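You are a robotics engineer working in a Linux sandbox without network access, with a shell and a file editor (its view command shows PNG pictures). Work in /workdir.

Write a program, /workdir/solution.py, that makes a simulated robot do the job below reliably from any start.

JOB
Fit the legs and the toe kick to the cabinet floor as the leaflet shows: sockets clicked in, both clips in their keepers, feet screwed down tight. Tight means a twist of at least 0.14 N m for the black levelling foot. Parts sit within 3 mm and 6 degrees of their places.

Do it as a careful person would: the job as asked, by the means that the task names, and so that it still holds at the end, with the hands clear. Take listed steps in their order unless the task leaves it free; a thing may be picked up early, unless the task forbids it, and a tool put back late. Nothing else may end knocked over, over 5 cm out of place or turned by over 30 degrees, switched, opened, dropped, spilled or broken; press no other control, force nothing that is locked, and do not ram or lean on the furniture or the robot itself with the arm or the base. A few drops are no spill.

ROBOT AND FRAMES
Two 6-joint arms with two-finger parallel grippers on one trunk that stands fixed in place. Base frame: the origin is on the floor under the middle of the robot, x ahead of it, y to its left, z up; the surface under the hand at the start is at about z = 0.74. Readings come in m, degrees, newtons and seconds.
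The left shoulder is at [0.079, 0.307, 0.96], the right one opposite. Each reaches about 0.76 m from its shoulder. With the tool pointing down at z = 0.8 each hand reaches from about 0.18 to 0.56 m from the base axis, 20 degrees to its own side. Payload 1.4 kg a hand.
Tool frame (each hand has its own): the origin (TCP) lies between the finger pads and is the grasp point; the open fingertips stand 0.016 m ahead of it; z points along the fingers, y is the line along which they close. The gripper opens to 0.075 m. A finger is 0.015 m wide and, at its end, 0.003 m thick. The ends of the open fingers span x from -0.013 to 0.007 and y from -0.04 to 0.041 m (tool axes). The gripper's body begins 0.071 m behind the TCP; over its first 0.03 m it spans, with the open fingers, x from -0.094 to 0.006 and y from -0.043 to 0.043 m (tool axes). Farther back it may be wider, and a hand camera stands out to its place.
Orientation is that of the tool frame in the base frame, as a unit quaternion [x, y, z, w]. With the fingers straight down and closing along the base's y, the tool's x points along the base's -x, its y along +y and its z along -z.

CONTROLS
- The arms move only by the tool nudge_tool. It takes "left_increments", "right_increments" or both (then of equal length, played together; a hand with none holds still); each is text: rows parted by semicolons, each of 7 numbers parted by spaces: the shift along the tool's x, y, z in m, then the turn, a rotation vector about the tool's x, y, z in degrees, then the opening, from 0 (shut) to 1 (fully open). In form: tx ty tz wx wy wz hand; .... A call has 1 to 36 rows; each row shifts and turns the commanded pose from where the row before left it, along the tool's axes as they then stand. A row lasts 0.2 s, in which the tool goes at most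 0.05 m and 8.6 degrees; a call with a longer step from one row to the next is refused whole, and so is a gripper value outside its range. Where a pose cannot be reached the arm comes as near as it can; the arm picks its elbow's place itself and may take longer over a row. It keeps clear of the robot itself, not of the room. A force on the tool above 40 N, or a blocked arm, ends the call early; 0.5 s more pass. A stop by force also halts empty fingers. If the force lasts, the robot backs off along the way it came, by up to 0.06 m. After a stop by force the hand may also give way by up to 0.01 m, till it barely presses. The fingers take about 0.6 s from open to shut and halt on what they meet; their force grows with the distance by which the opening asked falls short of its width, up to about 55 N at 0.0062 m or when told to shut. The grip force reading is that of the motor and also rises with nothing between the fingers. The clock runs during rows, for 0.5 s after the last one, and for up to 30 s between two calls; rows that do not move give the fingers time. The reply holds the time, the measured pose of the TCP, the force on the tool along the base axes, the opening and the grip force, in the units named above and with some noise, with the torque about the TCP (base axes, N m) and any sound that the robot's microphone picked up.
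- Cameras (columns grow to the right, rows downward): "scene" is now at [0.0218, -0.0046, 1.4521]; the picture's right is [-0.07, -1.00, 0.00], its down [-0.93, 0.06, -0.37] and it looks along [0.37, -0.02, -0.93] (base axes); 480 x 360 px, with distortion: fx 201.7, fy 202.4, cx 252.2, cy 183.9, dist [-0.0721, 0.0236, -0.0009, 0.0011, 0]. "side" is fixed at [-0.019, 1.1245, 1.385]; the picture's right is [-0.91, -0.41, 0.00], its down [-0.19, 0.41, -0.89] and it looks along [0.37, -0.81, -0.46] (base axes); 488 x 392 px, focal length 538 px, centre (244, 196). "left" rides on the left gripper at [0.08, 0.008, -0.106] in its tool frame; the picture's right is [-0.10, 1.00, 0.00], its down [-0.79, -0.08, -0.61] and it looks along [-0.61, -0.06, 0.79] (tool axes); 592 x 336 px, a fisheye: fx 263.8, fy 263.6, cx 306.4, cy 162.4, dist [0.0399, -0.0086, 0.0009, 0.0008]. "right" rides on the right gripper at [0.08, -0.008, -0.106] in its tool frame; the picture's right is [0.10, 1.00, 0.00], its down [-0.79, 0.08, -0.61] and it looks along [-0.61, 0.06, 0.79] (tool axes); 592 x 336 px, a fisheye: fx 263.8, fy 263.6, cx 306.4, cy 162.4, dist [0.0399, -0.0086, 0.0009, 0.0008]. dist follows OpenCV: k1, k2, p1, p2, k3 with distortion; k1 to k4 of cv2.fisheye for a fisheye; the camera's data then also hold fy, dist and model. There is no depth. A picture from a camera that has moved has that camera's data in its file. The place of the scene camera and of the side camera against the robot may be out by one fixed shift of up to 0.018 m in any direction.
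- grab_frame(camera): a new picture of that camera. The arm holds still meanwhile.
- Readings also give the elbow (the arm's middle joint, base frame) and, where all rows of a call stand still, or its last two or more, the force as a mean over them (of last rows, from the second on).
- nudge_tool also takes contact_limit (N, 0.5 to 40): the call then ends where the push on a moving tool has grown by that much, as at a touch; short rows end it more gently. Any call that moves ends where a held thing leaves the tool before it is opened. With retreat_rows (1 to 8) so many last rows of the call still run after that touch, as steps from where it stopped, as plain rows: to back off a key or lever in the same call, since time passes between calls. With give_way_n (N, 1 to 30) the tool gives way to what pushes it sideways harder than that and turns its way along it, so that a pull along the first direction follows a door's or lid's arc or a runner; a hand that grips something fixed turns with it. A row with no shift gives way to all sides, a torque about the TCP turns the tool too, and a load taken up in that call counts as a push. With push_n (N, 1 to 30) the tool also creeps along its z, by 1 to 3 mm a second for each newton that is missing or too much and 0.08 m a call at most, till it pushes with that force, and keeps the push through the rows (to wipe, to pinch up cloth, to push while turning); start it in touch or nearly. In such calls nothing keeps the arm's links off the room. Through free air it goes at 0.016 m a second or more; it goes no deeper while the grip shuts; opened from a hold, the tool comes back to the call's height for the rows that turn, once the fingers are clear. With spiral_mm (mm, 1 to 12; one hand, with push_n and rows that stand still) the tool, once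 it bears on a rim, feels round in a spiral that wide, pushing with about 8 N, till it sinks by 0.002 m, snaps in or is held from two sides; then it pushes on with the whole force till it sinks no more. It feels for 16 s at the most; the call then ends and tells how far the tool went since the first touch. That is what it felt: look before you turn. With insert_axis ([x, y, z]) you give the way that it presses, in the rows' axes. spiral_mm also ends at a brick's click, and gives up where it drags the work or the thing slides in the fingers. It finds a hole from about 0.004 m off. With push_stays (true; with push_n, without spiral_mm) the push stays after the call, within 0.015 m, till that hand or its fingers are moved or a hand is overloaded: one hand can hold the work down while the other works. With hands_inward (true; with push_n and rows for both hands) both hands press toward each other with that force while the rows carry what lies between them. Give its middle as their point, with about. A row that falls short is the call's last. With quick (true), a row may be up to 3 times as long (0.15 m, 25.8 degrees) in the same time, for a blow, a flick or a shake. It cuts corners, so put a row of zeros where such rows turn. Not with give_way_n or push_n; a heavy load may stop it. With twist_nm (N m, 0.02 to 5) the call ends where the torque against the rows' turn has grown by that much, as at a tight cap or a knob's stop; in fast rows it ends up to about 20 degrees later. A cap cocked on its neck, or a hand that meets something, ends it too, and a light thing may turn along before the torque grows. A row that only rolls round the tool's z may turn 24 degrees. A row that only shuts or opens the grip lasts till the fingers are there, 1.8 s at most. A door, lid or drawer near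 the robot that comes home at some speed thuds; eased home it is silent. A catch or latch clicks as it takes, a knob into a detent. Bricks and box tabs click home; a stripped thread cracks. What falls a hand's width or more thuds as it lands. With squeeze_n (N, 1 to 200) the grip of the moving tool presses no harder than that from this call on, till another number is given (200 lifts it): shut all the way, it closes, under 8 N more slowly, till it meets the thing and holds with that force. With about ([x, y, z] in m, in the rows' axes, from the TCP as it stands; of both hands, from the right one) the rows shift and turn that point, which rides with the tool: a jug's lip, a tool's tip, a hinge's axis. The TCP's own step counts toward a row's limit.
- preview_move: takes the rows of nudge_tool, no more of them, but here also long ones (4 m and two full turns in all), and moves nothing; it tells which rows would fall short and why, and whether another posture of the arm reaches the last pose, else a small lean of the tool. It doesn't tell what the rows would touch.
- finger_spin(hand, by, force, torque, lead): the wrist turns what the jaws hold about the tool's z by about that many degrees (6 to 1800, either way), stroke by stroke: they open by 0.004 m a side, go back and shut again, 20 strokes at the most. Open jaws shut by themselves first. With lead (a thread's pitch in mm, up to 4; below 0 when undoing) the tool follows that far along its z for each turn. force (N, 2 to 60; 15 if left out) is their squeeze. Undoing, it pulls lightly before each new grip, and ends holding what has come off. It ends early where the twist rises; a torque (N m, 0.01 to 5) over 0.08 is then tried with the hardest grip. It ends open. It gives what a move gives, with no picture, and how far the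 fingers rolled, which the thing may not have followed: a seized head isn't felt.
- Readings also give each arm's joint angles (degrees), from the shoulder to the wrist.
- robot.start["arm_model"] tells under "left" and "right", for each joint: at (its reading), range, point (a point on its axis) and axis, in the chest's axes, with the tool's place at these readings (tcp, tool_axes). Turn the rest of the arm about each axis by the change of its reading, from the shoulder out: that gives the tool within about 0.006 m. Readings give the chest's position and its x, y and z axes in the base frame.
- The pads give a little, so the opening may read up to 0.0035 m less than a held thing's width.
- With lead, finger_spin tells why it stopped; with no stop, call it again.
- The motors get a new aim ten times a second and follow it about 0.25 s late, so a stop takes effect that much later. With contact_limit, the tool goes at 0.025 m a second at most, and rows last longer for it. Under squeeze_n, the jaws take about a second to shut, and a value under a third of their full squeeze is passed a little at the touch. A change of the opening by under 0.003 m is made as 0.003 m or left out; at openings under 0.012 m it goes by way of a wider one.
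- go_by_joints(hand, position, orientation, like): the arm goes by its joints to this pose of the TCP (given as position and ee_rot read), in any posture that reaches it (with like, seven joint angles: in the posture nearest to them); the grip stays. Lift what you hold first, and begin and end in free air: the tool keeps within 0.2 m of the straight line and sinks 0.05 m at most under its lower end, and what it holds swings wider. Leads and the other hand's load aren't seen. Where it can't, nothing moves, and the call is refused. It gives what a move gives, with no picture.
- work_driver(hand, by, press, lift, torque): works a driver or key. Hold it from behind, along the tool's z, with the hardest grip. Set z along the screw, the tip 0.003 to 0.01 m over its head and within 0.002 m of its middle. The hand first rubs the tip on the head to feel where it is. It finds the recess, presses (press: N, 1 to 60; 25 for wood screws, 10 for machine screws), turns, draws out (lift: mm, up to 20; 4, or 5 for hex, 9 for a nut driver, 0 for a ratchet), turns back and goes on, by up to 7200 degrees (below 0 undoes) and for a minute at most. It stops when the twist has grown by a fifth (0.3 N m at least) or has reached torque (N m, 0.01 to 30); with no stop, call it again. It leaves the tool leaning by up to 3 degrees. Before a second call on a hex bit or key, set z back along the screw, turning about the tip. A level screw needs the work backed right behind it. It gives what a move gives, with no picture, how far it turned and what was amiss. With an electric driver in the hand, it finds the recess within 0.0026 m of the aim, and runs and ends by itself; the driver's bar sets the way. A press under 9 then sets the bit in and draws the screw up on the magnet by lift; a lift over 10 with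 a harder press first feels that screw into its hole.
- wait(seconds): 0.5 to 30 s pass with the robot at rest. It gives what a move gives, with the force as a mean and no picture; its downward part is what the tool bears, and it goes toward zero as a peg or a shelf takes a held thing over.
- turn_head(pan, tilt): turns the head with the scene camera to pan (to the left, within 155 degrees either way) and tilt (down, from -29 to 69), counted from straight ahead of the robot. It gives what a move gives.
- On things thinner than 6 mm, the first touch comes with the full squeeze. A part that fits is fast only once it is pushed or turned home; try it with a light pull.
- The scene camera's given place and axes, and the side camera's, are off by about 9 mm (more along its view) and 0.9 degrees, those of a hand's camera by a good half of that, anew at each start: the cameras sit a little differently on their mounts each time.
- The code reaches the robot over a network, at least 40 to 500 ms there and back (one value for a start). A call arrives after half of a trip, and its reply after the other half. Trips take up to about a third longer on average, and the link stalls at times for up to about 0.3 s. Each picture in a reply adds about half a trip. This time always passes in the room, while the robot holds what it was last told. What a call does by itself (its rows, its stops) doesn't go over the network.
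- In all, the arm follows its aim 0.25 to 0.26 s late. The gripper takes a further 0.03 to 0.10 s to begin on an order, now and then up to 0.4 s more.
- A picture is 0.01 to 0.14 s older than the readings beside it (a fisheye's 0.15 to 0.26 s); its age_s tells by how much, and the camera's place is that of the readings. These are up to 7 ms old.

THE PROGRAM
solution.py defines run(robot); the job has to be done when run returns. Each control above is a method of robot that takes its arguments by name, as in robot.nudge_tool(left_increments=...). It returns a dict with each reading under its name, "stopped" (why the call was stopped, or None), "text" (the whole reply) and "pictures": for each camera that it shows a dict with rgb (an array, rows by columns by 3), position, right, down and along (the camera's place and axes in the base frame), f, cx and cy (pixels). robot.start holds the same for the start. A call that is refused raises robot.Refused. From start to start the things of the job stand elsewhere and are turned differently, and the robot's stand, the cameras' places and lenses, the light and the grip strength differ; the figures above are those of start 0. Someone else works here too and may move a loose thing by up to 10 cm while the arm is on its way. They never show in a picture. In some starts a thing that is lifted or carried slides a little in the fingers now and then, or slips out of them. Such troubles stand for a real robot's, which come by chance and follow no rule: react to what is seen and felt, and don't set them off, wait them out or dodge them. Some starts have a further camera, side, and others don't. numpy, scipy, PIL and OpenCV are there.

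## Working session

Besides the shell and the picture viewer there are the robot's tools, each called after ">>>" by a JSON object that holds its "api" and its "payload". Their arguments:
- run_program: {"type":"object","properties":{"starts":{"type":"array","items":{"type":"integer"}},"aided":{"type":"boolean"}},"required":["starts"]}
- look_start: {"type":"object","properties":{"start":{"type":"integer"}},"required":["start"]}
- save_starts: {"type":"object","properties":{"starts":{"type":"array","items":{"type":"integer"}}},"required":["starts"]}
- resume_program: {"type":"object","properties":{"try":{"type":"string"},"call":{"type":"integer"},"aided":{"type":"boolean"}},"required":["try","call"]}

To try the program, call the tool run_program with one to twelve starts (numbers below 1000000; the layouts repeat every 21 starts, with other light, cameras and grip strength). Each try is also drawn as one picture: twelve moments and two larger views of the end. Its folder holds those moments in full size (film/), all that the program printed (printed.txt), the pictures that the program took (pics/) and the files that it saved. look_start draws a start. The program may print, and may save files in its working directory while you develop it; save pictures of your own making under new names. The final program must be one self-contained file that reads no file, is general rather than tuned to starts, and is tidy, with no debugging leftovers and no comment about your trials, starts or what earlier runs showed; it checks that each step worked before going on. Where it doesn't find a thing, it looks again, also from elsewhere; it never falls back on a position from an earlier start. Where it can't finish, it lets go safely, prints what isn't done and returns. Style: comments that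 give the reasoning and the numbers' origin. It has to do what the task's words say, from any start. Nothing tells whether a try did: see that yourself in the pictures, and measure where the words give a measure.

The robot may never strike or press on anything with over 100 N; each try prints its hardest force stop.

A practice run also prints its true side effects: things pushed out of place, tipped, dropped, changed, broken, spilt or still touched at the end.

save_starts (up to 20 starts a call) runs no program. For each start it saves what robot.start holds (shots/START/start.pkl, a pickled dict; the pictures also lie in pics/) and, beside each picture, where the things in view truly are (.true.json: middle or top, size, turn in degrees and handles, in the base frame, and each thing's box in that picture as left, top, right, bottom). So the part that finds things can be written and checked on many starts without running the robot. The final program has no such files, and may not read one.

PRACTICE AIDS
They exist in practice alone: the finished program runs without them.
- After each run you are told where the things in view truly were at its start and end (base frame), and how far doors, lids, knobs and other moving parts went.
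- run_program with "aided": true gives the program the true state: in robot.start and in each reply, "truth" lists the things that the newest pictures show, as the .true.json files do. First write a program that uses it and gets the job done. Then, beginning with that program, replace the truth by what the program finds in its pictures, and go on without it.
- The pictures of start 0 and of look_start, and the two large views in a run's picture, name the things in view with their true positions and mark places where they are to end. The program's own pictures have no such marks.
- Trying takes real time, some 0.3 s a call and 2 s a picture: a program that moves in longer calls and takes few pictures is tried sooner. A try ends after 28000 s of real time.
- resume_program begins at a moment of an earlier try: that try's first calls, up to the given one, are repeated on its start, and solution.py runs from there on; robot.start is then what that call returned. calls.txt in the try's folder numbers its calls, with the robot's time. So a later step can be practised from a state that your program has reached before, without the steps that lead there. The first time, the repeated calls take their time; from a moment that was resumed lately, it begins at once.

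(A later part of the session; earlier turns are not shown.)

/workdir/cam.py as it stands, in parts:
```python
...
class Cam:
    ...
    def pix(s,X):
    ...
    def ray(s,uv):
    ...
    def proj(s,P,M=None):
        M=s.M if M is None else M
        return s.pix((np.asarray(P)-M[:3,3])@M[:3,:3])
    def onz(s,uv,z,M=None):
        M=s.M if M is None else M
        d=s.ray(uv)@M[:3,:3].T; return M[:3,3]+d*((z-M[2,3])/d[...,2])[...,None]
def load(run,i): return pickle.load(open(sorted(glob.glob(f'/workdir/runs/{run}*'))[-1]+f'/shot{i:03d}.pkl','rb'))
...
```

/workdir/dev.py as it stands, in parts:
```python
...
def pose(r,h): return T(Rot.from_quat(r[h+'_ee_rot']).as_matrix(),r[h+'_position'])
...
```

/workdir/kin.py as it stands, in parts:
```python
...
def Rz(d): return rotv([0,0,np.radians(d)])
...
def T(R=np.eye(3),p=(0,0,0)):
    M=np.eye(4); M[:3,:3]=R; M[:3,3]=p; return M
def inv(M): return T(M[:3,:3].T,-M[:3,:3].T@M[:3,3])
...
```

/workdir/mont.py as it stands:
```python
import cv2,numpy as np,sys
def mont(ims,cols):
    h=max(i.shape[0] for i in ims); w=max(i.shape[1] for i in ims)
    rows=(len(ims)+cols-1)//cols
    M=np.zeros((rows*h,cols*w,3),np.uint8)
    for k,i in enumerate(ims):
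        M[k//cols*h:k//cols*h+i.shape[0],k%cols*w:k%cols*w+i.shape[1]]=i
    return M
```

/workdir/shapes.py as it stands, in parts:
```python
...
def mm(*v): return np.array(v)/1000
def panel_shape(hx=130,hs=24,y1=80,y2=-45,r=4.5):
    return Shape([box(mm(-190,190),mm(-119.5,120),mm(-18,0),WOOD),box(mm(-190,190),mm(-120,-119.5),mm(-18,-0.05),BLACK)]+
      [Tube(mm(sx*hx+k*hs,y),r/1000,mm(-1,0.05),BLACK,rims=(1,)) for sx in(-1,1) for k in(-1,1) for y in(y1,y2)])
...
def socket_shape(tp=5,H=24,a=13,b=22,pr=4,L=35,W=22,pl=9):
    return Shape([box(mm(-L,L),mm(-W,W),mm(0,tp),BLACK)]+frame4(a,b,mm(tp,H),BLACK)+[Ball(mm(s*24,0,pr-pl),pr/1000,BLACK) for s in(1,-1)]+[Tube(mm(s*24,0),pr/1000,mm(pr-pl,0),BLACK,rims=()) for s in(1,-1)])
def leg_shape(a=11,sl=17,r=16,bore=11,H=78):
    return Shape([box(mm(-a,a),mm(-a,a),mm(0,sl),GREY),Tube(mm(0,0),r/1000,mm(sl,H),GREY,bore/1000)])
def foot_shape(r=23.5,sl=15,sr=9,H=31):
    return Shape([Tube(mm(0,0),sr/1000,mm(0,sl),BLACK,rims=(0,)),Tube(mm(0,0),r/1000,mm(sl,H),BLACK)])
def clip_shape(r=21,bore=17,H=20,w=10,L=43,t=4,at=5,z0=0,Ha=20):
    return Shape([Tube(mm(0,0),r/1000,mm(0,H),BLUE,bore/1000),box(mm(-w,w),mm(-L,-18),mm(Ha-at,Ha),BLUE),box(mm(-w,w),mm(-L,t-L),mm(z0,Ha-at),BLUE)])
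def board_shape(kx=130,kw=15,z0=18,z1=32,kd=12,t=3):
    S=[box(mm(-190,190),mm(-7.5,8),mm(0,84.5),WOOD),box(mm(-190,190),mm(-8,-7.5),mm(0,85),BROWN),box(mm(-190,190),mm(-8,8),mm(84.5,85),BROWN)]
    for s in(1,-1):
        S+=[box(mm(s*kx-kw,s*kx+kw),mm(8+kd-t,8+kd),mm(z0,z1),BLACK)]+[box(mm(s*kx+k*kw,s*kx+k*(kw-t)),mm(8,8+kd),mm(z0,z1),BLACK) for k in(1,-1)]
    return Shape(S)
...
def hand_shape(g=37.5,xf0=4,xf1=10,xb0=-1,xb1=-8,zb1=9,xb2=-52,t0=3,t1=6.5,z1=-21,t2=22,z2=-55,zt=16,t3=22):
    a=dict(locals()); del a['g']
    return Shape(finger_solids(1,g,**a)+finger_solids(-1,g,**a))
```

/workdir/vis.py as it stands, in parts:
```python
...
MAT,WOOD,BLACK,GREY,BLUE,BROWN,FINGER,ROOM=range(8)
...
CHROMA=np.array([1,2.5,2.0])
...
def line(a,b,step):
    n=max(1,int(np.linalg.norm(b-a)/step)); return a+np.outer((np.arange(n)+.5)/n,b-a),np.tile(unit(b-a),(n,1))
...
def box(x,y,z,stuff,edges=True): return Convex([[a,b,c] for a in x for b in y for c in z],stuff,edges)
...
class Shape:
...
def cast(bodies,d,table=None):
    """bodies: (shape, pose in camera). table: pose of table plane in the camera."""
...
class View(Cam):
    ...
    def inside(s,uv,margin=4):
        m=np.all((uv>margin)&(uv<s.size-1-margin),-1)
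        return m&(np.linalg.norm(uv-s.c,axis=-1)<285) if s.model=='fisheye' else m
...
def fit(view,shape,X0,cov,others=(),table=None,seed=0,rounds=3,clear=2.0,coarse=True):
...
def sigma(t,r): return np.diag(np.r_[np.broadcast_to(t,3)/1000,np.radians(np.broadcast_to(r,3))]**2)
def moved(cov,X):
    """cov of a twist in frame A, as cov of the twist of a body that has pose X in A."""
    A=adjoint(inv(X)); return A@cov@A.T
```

View /workdir/tmp/a.png

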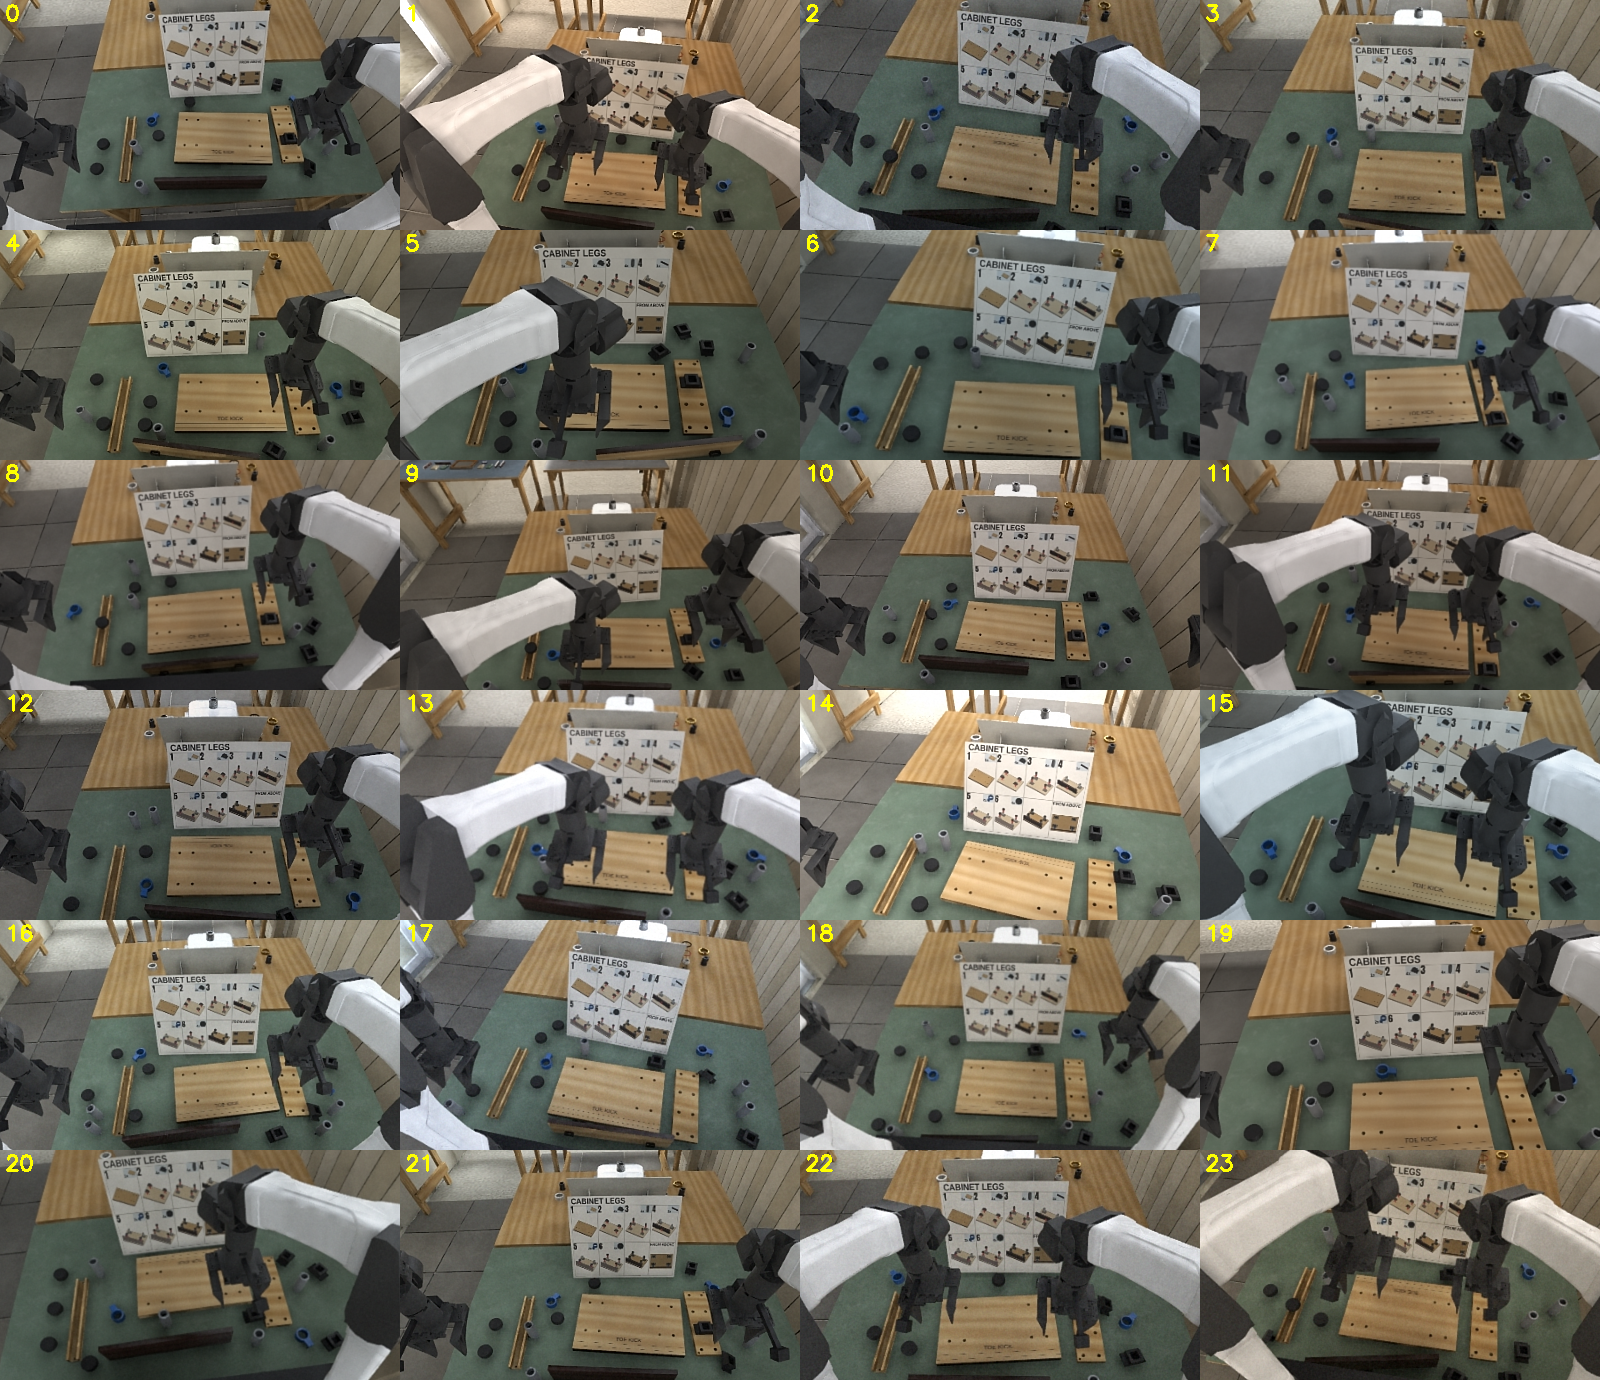

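```bash
cd /workdir && cat > t12.py <<'E'
from shapes import *
from dev import pose
import json,glob,pickle
np.set_printoptions(precision=2,suppress=True,linewidth=200)
def truth(st):
    T_={}
    for f in glob.glob(f'/workdir/shots/{st}/pics/*.true.json'):
        for t in json.load(open(f))['things']: T_[(t['name'],tuple(t['centre']))]=t
    return list(T_.values())
def kind(n): return [k for k in('socket','foot','clip','board','panel','leg') if k in n][0]
K={'socket':(socket_shape(4.5,22,13.2,21.2,4,35,22,11),[0,0,5.5]),'leg':(leg_shape(11,16,16,10.4,77.5),[0,0,39]),'foot':(foot_shape(24.2,14.6,9.3),[0,0,15.5]),'clip':(clip_shape(),[0,-11,10]),'panel':(panel_shape(),[0,0,-9]),'board':(board_shape(),[0,6,42.5])}
if __name__=='__main__':
  print(sorted([t['centre'] for t in truth(0)])[:5],sorted([t['centre'] for t in truth(21)])[:5])
  HAND=hand_shape(37.5,4,12,2,-10,12,-53,3.4,6.5,-13,20,-58,16.5,20); ROOT=Shape([box(mm(-94,14),mm(-66,66),mm(-130,-62),FINGER,False)])
  out=[]
  for st in range(24):
    S=pickle.load(open(f'shots/{st}/start.pkl','rb')); tr=truth(st)
    for h in('left','right'):
        v=View(S['pictures'][h]); CT=inv(v.M)@pose(S,h); B=[(HAND,CT),(ROOT,CT)]
        W=[(K[kind(t['name'])][0],inv(v.M)@T(Rz(t['yaw']),t['centre'])@T(p=-mm(*K[kind(t['name'])][1])),t) for t in tr]
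        G=np.stack(np.meshgrid(np.arange(592),np.arange(336)),-1)
        for sh,X0,t in W:
            if t['tilt']>3 or X0[2,3]<0.1 or np.linalg.norm(X0[:3,3])>0.5 or not v.inside(v.pix(X0[:3,3]),20): continue
            rs=[r for r in [fit(v,sh,X0,moved(sigma(6,2.5),X0),B,inv(v.M)@T(p=[0,0,.74]),seed=s,clear=12) for s in range(2)] if r]
            if not rs: continue
            r=max(rs,key=lambda r:r['support'])
            if r['quality']<0.55 or r['support']<25: continue
            D=r['X']@inv(X0); uv=r['ol'].uv; lo=np.maximum(uv.min(0)-14,0).astype(int); hi=(uv.max(0)+14).astype(int); g=G[lo[1]:hi[1],lo[0]:hi[0]]
            _,stuff,who,_=cast([(sh,r['X'])]+B+[(a,D@X) for a,X,u in W if u is not t],v.ray(g.reshape(-1,2)),D@inv(v.M)@T(p=[0,0,.74])); stuff=stuff.reshape(g.shape[:2]); who=who.reshape(g.shape[:2])
            tone=(v.tone/CHROMA)[lo[1]:hi[1],lo[0]:hi[0]]; er=lambda m,k:cv2.erode(m.astype('uint8'),np.ones((k,k)))>0
            m=er(stuff==MAT,11)&(tone[...,1]<-0.02)
            if m.sum()<100: continue
            mat=np.median(tone[m],0); out.append((st,h,MAT,mat,tone[m].std(0),mat))
            for s in(WOOD,BLACK,GREY,BLUE,BROWN):
                k=er((stuff==s)&(who==0),5)
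                if k.sum()>30: out.append((st,h,s,np.median(tone[k],0)-mat,tone[k].std(0),mat))
  pickle.dump(out,open('tmp/col.pkl','wb'))
  for s,n in enumerate('MAT,WOOD,BLACK,GREY,BLUE,BROWN'.split(',')):
    A=np.array([o[3] for o in out if o[2]==s]); print(n,len(A),'med',np.median(A,0),'p3',np.percentile(A,3,axis=0),'p97',np.percentile(A,97,axis=0),'within',np.median([o[4] for o in out if o[2]==s],0))
E
time OMP_NUM_THREADS=1 python3 t12.py
cat > t13.py <<'E'
from shapes import *
from cam import load
np.set_printoptions(precision=3,suppress=True)
for st,rows in((2,[(157,491),(835,497),(88,712),(338,251),(560,256),(314,70),(573,77)]),(14,[(120,498),(893,508),(330,196),(570,194)])):
    c=Cam(load(f'008_start{st}',0)['pic']); print(c.M[:3,3])
    for uv in rows: print(uv,[c.onz(np.array(uv)/2-.25,z) for z in(0.74,0.86,0.893,0.98)])
E
python3 t13.py
```

```text
[[0.299, 0.234, 0.779], [0.307, -0.008, 0.782], [0.352, -0.387, 0.756], [0.396, 0.426, 0.755], [0.421, -0.478, 0.779]] [[0.299, 0.234, 0.779], [0.307, -0.008, 0.782], [0.352, -0.387, 0.756], [0.396, 0.426, 0.755], [0.421, -0.478, 0.779]]
MAT 162 med [ 4.32 -0.12 -0.12] p3 [ 3.92 -0.21 -0.19] p97 [ 4.59 -0.05 -0.06] within [0.12 0.01 0.01]
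WOOD 40 med [ 0.53  0.29 -0.18] p3 [-0.01  0.28 -0.22] p97 [ 0.72  0.31 -0.17] within [0.12 0.02 0.03]
BLACK 82 med [-0.73  0.12  0.14] p3 [-1.38  0.11 -0.09] p97 [-0.33  0.24  0.15] within [0.24 0.02 0.03]
GREY 32 med [-0.03  0.1   0.14] p3 [-0.16  0.1   0.13] p97 [0.08 0.11 0.16] within [0.39 0.02 0.03]
BLUE 11 med [-0.61 -0.38  0.58] p3 [-0.7  -0.47  0.55] p97 [-0.31 -0.31  0.61] within [0.41 0.11 0.06]
BROWN 21 med [-0.31  0.24  0.09] p3 [-0.63  0.14  0.03] p97 [0.15 0.29 0.15] within [0.18 0.05 0.03]
[ 0.033 -0.     1.46 ]
(157, 491) [array([0.203, 0.53 , 0.74 ]), array([0.175, 0.442, 0.86 ]), array([0.167, 0.418, 0.893]), array([0.147, 0.354, 0.98 ])]
(835, 497) [array([ 0.196, -0.497,  0.74 ]), array([ 0.169, -0.414,  0.86 ]), array([ 0.161, -0.391,  0.893]), array([ 0.141, -0.331,  0.98 ])]
(88, 712) [array([-0.078,  0.53 ,  0.74 ]), array([-0.06 ,  0.442,  0.86 ]), array([-0.055,  0.417,  0.893]), array([-0.041,  0.353,  0.98 ])]
(338, 251) [array([0.671, 0.324, 0.74 ]), array([0.565, 0.27 , 0.86 ]), array([0.536, 0.255, 0.893]), array([0.458, 0.216, 0.98 ])]
(560, 256) [array([ 0.657, -0.105,  0.74 ]), array([ 0.553, -0.088,  0.86 ]), array([ 0.524, -0.083,  0.893]), array([ 0.449, -0.07 ,  0.98 ])]
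(314, 70) [array([1.285, 0.495, 0.74 ]), array([1.076, 0.413, 0.86 ]), array([1.019, 0.39 , 0.893]), array([0.868, 0.33 , 0.98 ])]
(573, 77) [array([ 1.243, -0.171,  0.74 ]), array([ 1.041, -0.143,  0.86 ]), array([ 0.986, -0.135,  0.893]), array([ 0.84 , -0.114,  0.98 ])]
[ 0.033 -0.     1.46 ]
(120, 498) [array([0.212, 0.535, 0.74 ]), array([0.182, 0.446, 0.86 ]), array([0.174, 0.422, 0.893]), array([0.152, 0.357, 0.98 ])]
(893, 508) [array([ 0.198, -0.533,  0.74 ]), array([ 0.17 , -0.444,  0.86 ]), array([ 0.163, -0.42 ,  0.893]), array([ 0.143, -0.355,  0.98 ])]
(330, 196) [array([0.777, 0.325, 0.74 ]), array([0.653, 0.271, 0.86 ]), array([0.619, 0.256, 0.893]), array([0.529, 0.216, 0.98 ])]
(570, 194) [array([ 0.778, -0.121,  0.74 ]), array([ 0.654, -0.1  ,  0.86 ]), array([ 0.62 , -0.095,  0.893]), array([ 0.53, -0.08,  0.98])]
real	0m28.247s
user	0m28.069s
sys	0m0.347s
```

```bash
cd /workdir && cat > t14.py <<'E'
from shapes import *
from dev import *
from mont import mont
HANDB=[((-94,10),(-50,50),(-101,-66)),((-80,-8),(-36,36),(-200,-101)),((62,104),(-26,26),(-134,-94)),((0,70),(-12,12),(-134,-104))]
ims=[]
for st,cam,h in((0,'side','left'),(5,'side','left'),(13,'side','left'),(12,'scene','right'),(15,'scene','right'),(16,'scene','right')):
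    S=pickle.load(open(f'shots/{st}/start.pkl','rb'))
    if cam not in S['pictures']: continue
    c=Cam(S['pictures'][cam]); P=pose(S,h); s=4 if cam=='side' else 5
    im=cv2.resize((255*(c.rgb[:,:,::-1]/255.)**0.5).astype('uint8'),None,fx=s,fy=s,interpolation=cv2.INTER_CUBIC); raw=im.copy()
    for k in [box(*[mm(*a) for a in b],0) for b in HANDB]+hand_shape().solids:
        for a,b in k.lines: u=(c.proj(xf(P,np.array([a,b])))*s).astype(int); cv2.line(im,tuple(u[0]),tuple(u[1]),(0,0,255),1)
    m=(c.proj(xf(P,[0,0,-0.1]))*s).astype(int); ims.append(im[max(0,m[1]-330):m[1]+300,max(0,m[0]-300):m[0]+300])
cv2.imwrite('tmp/a.png',mont(ims,3))
E
python3 t14.py
```

```text
(no output)
```

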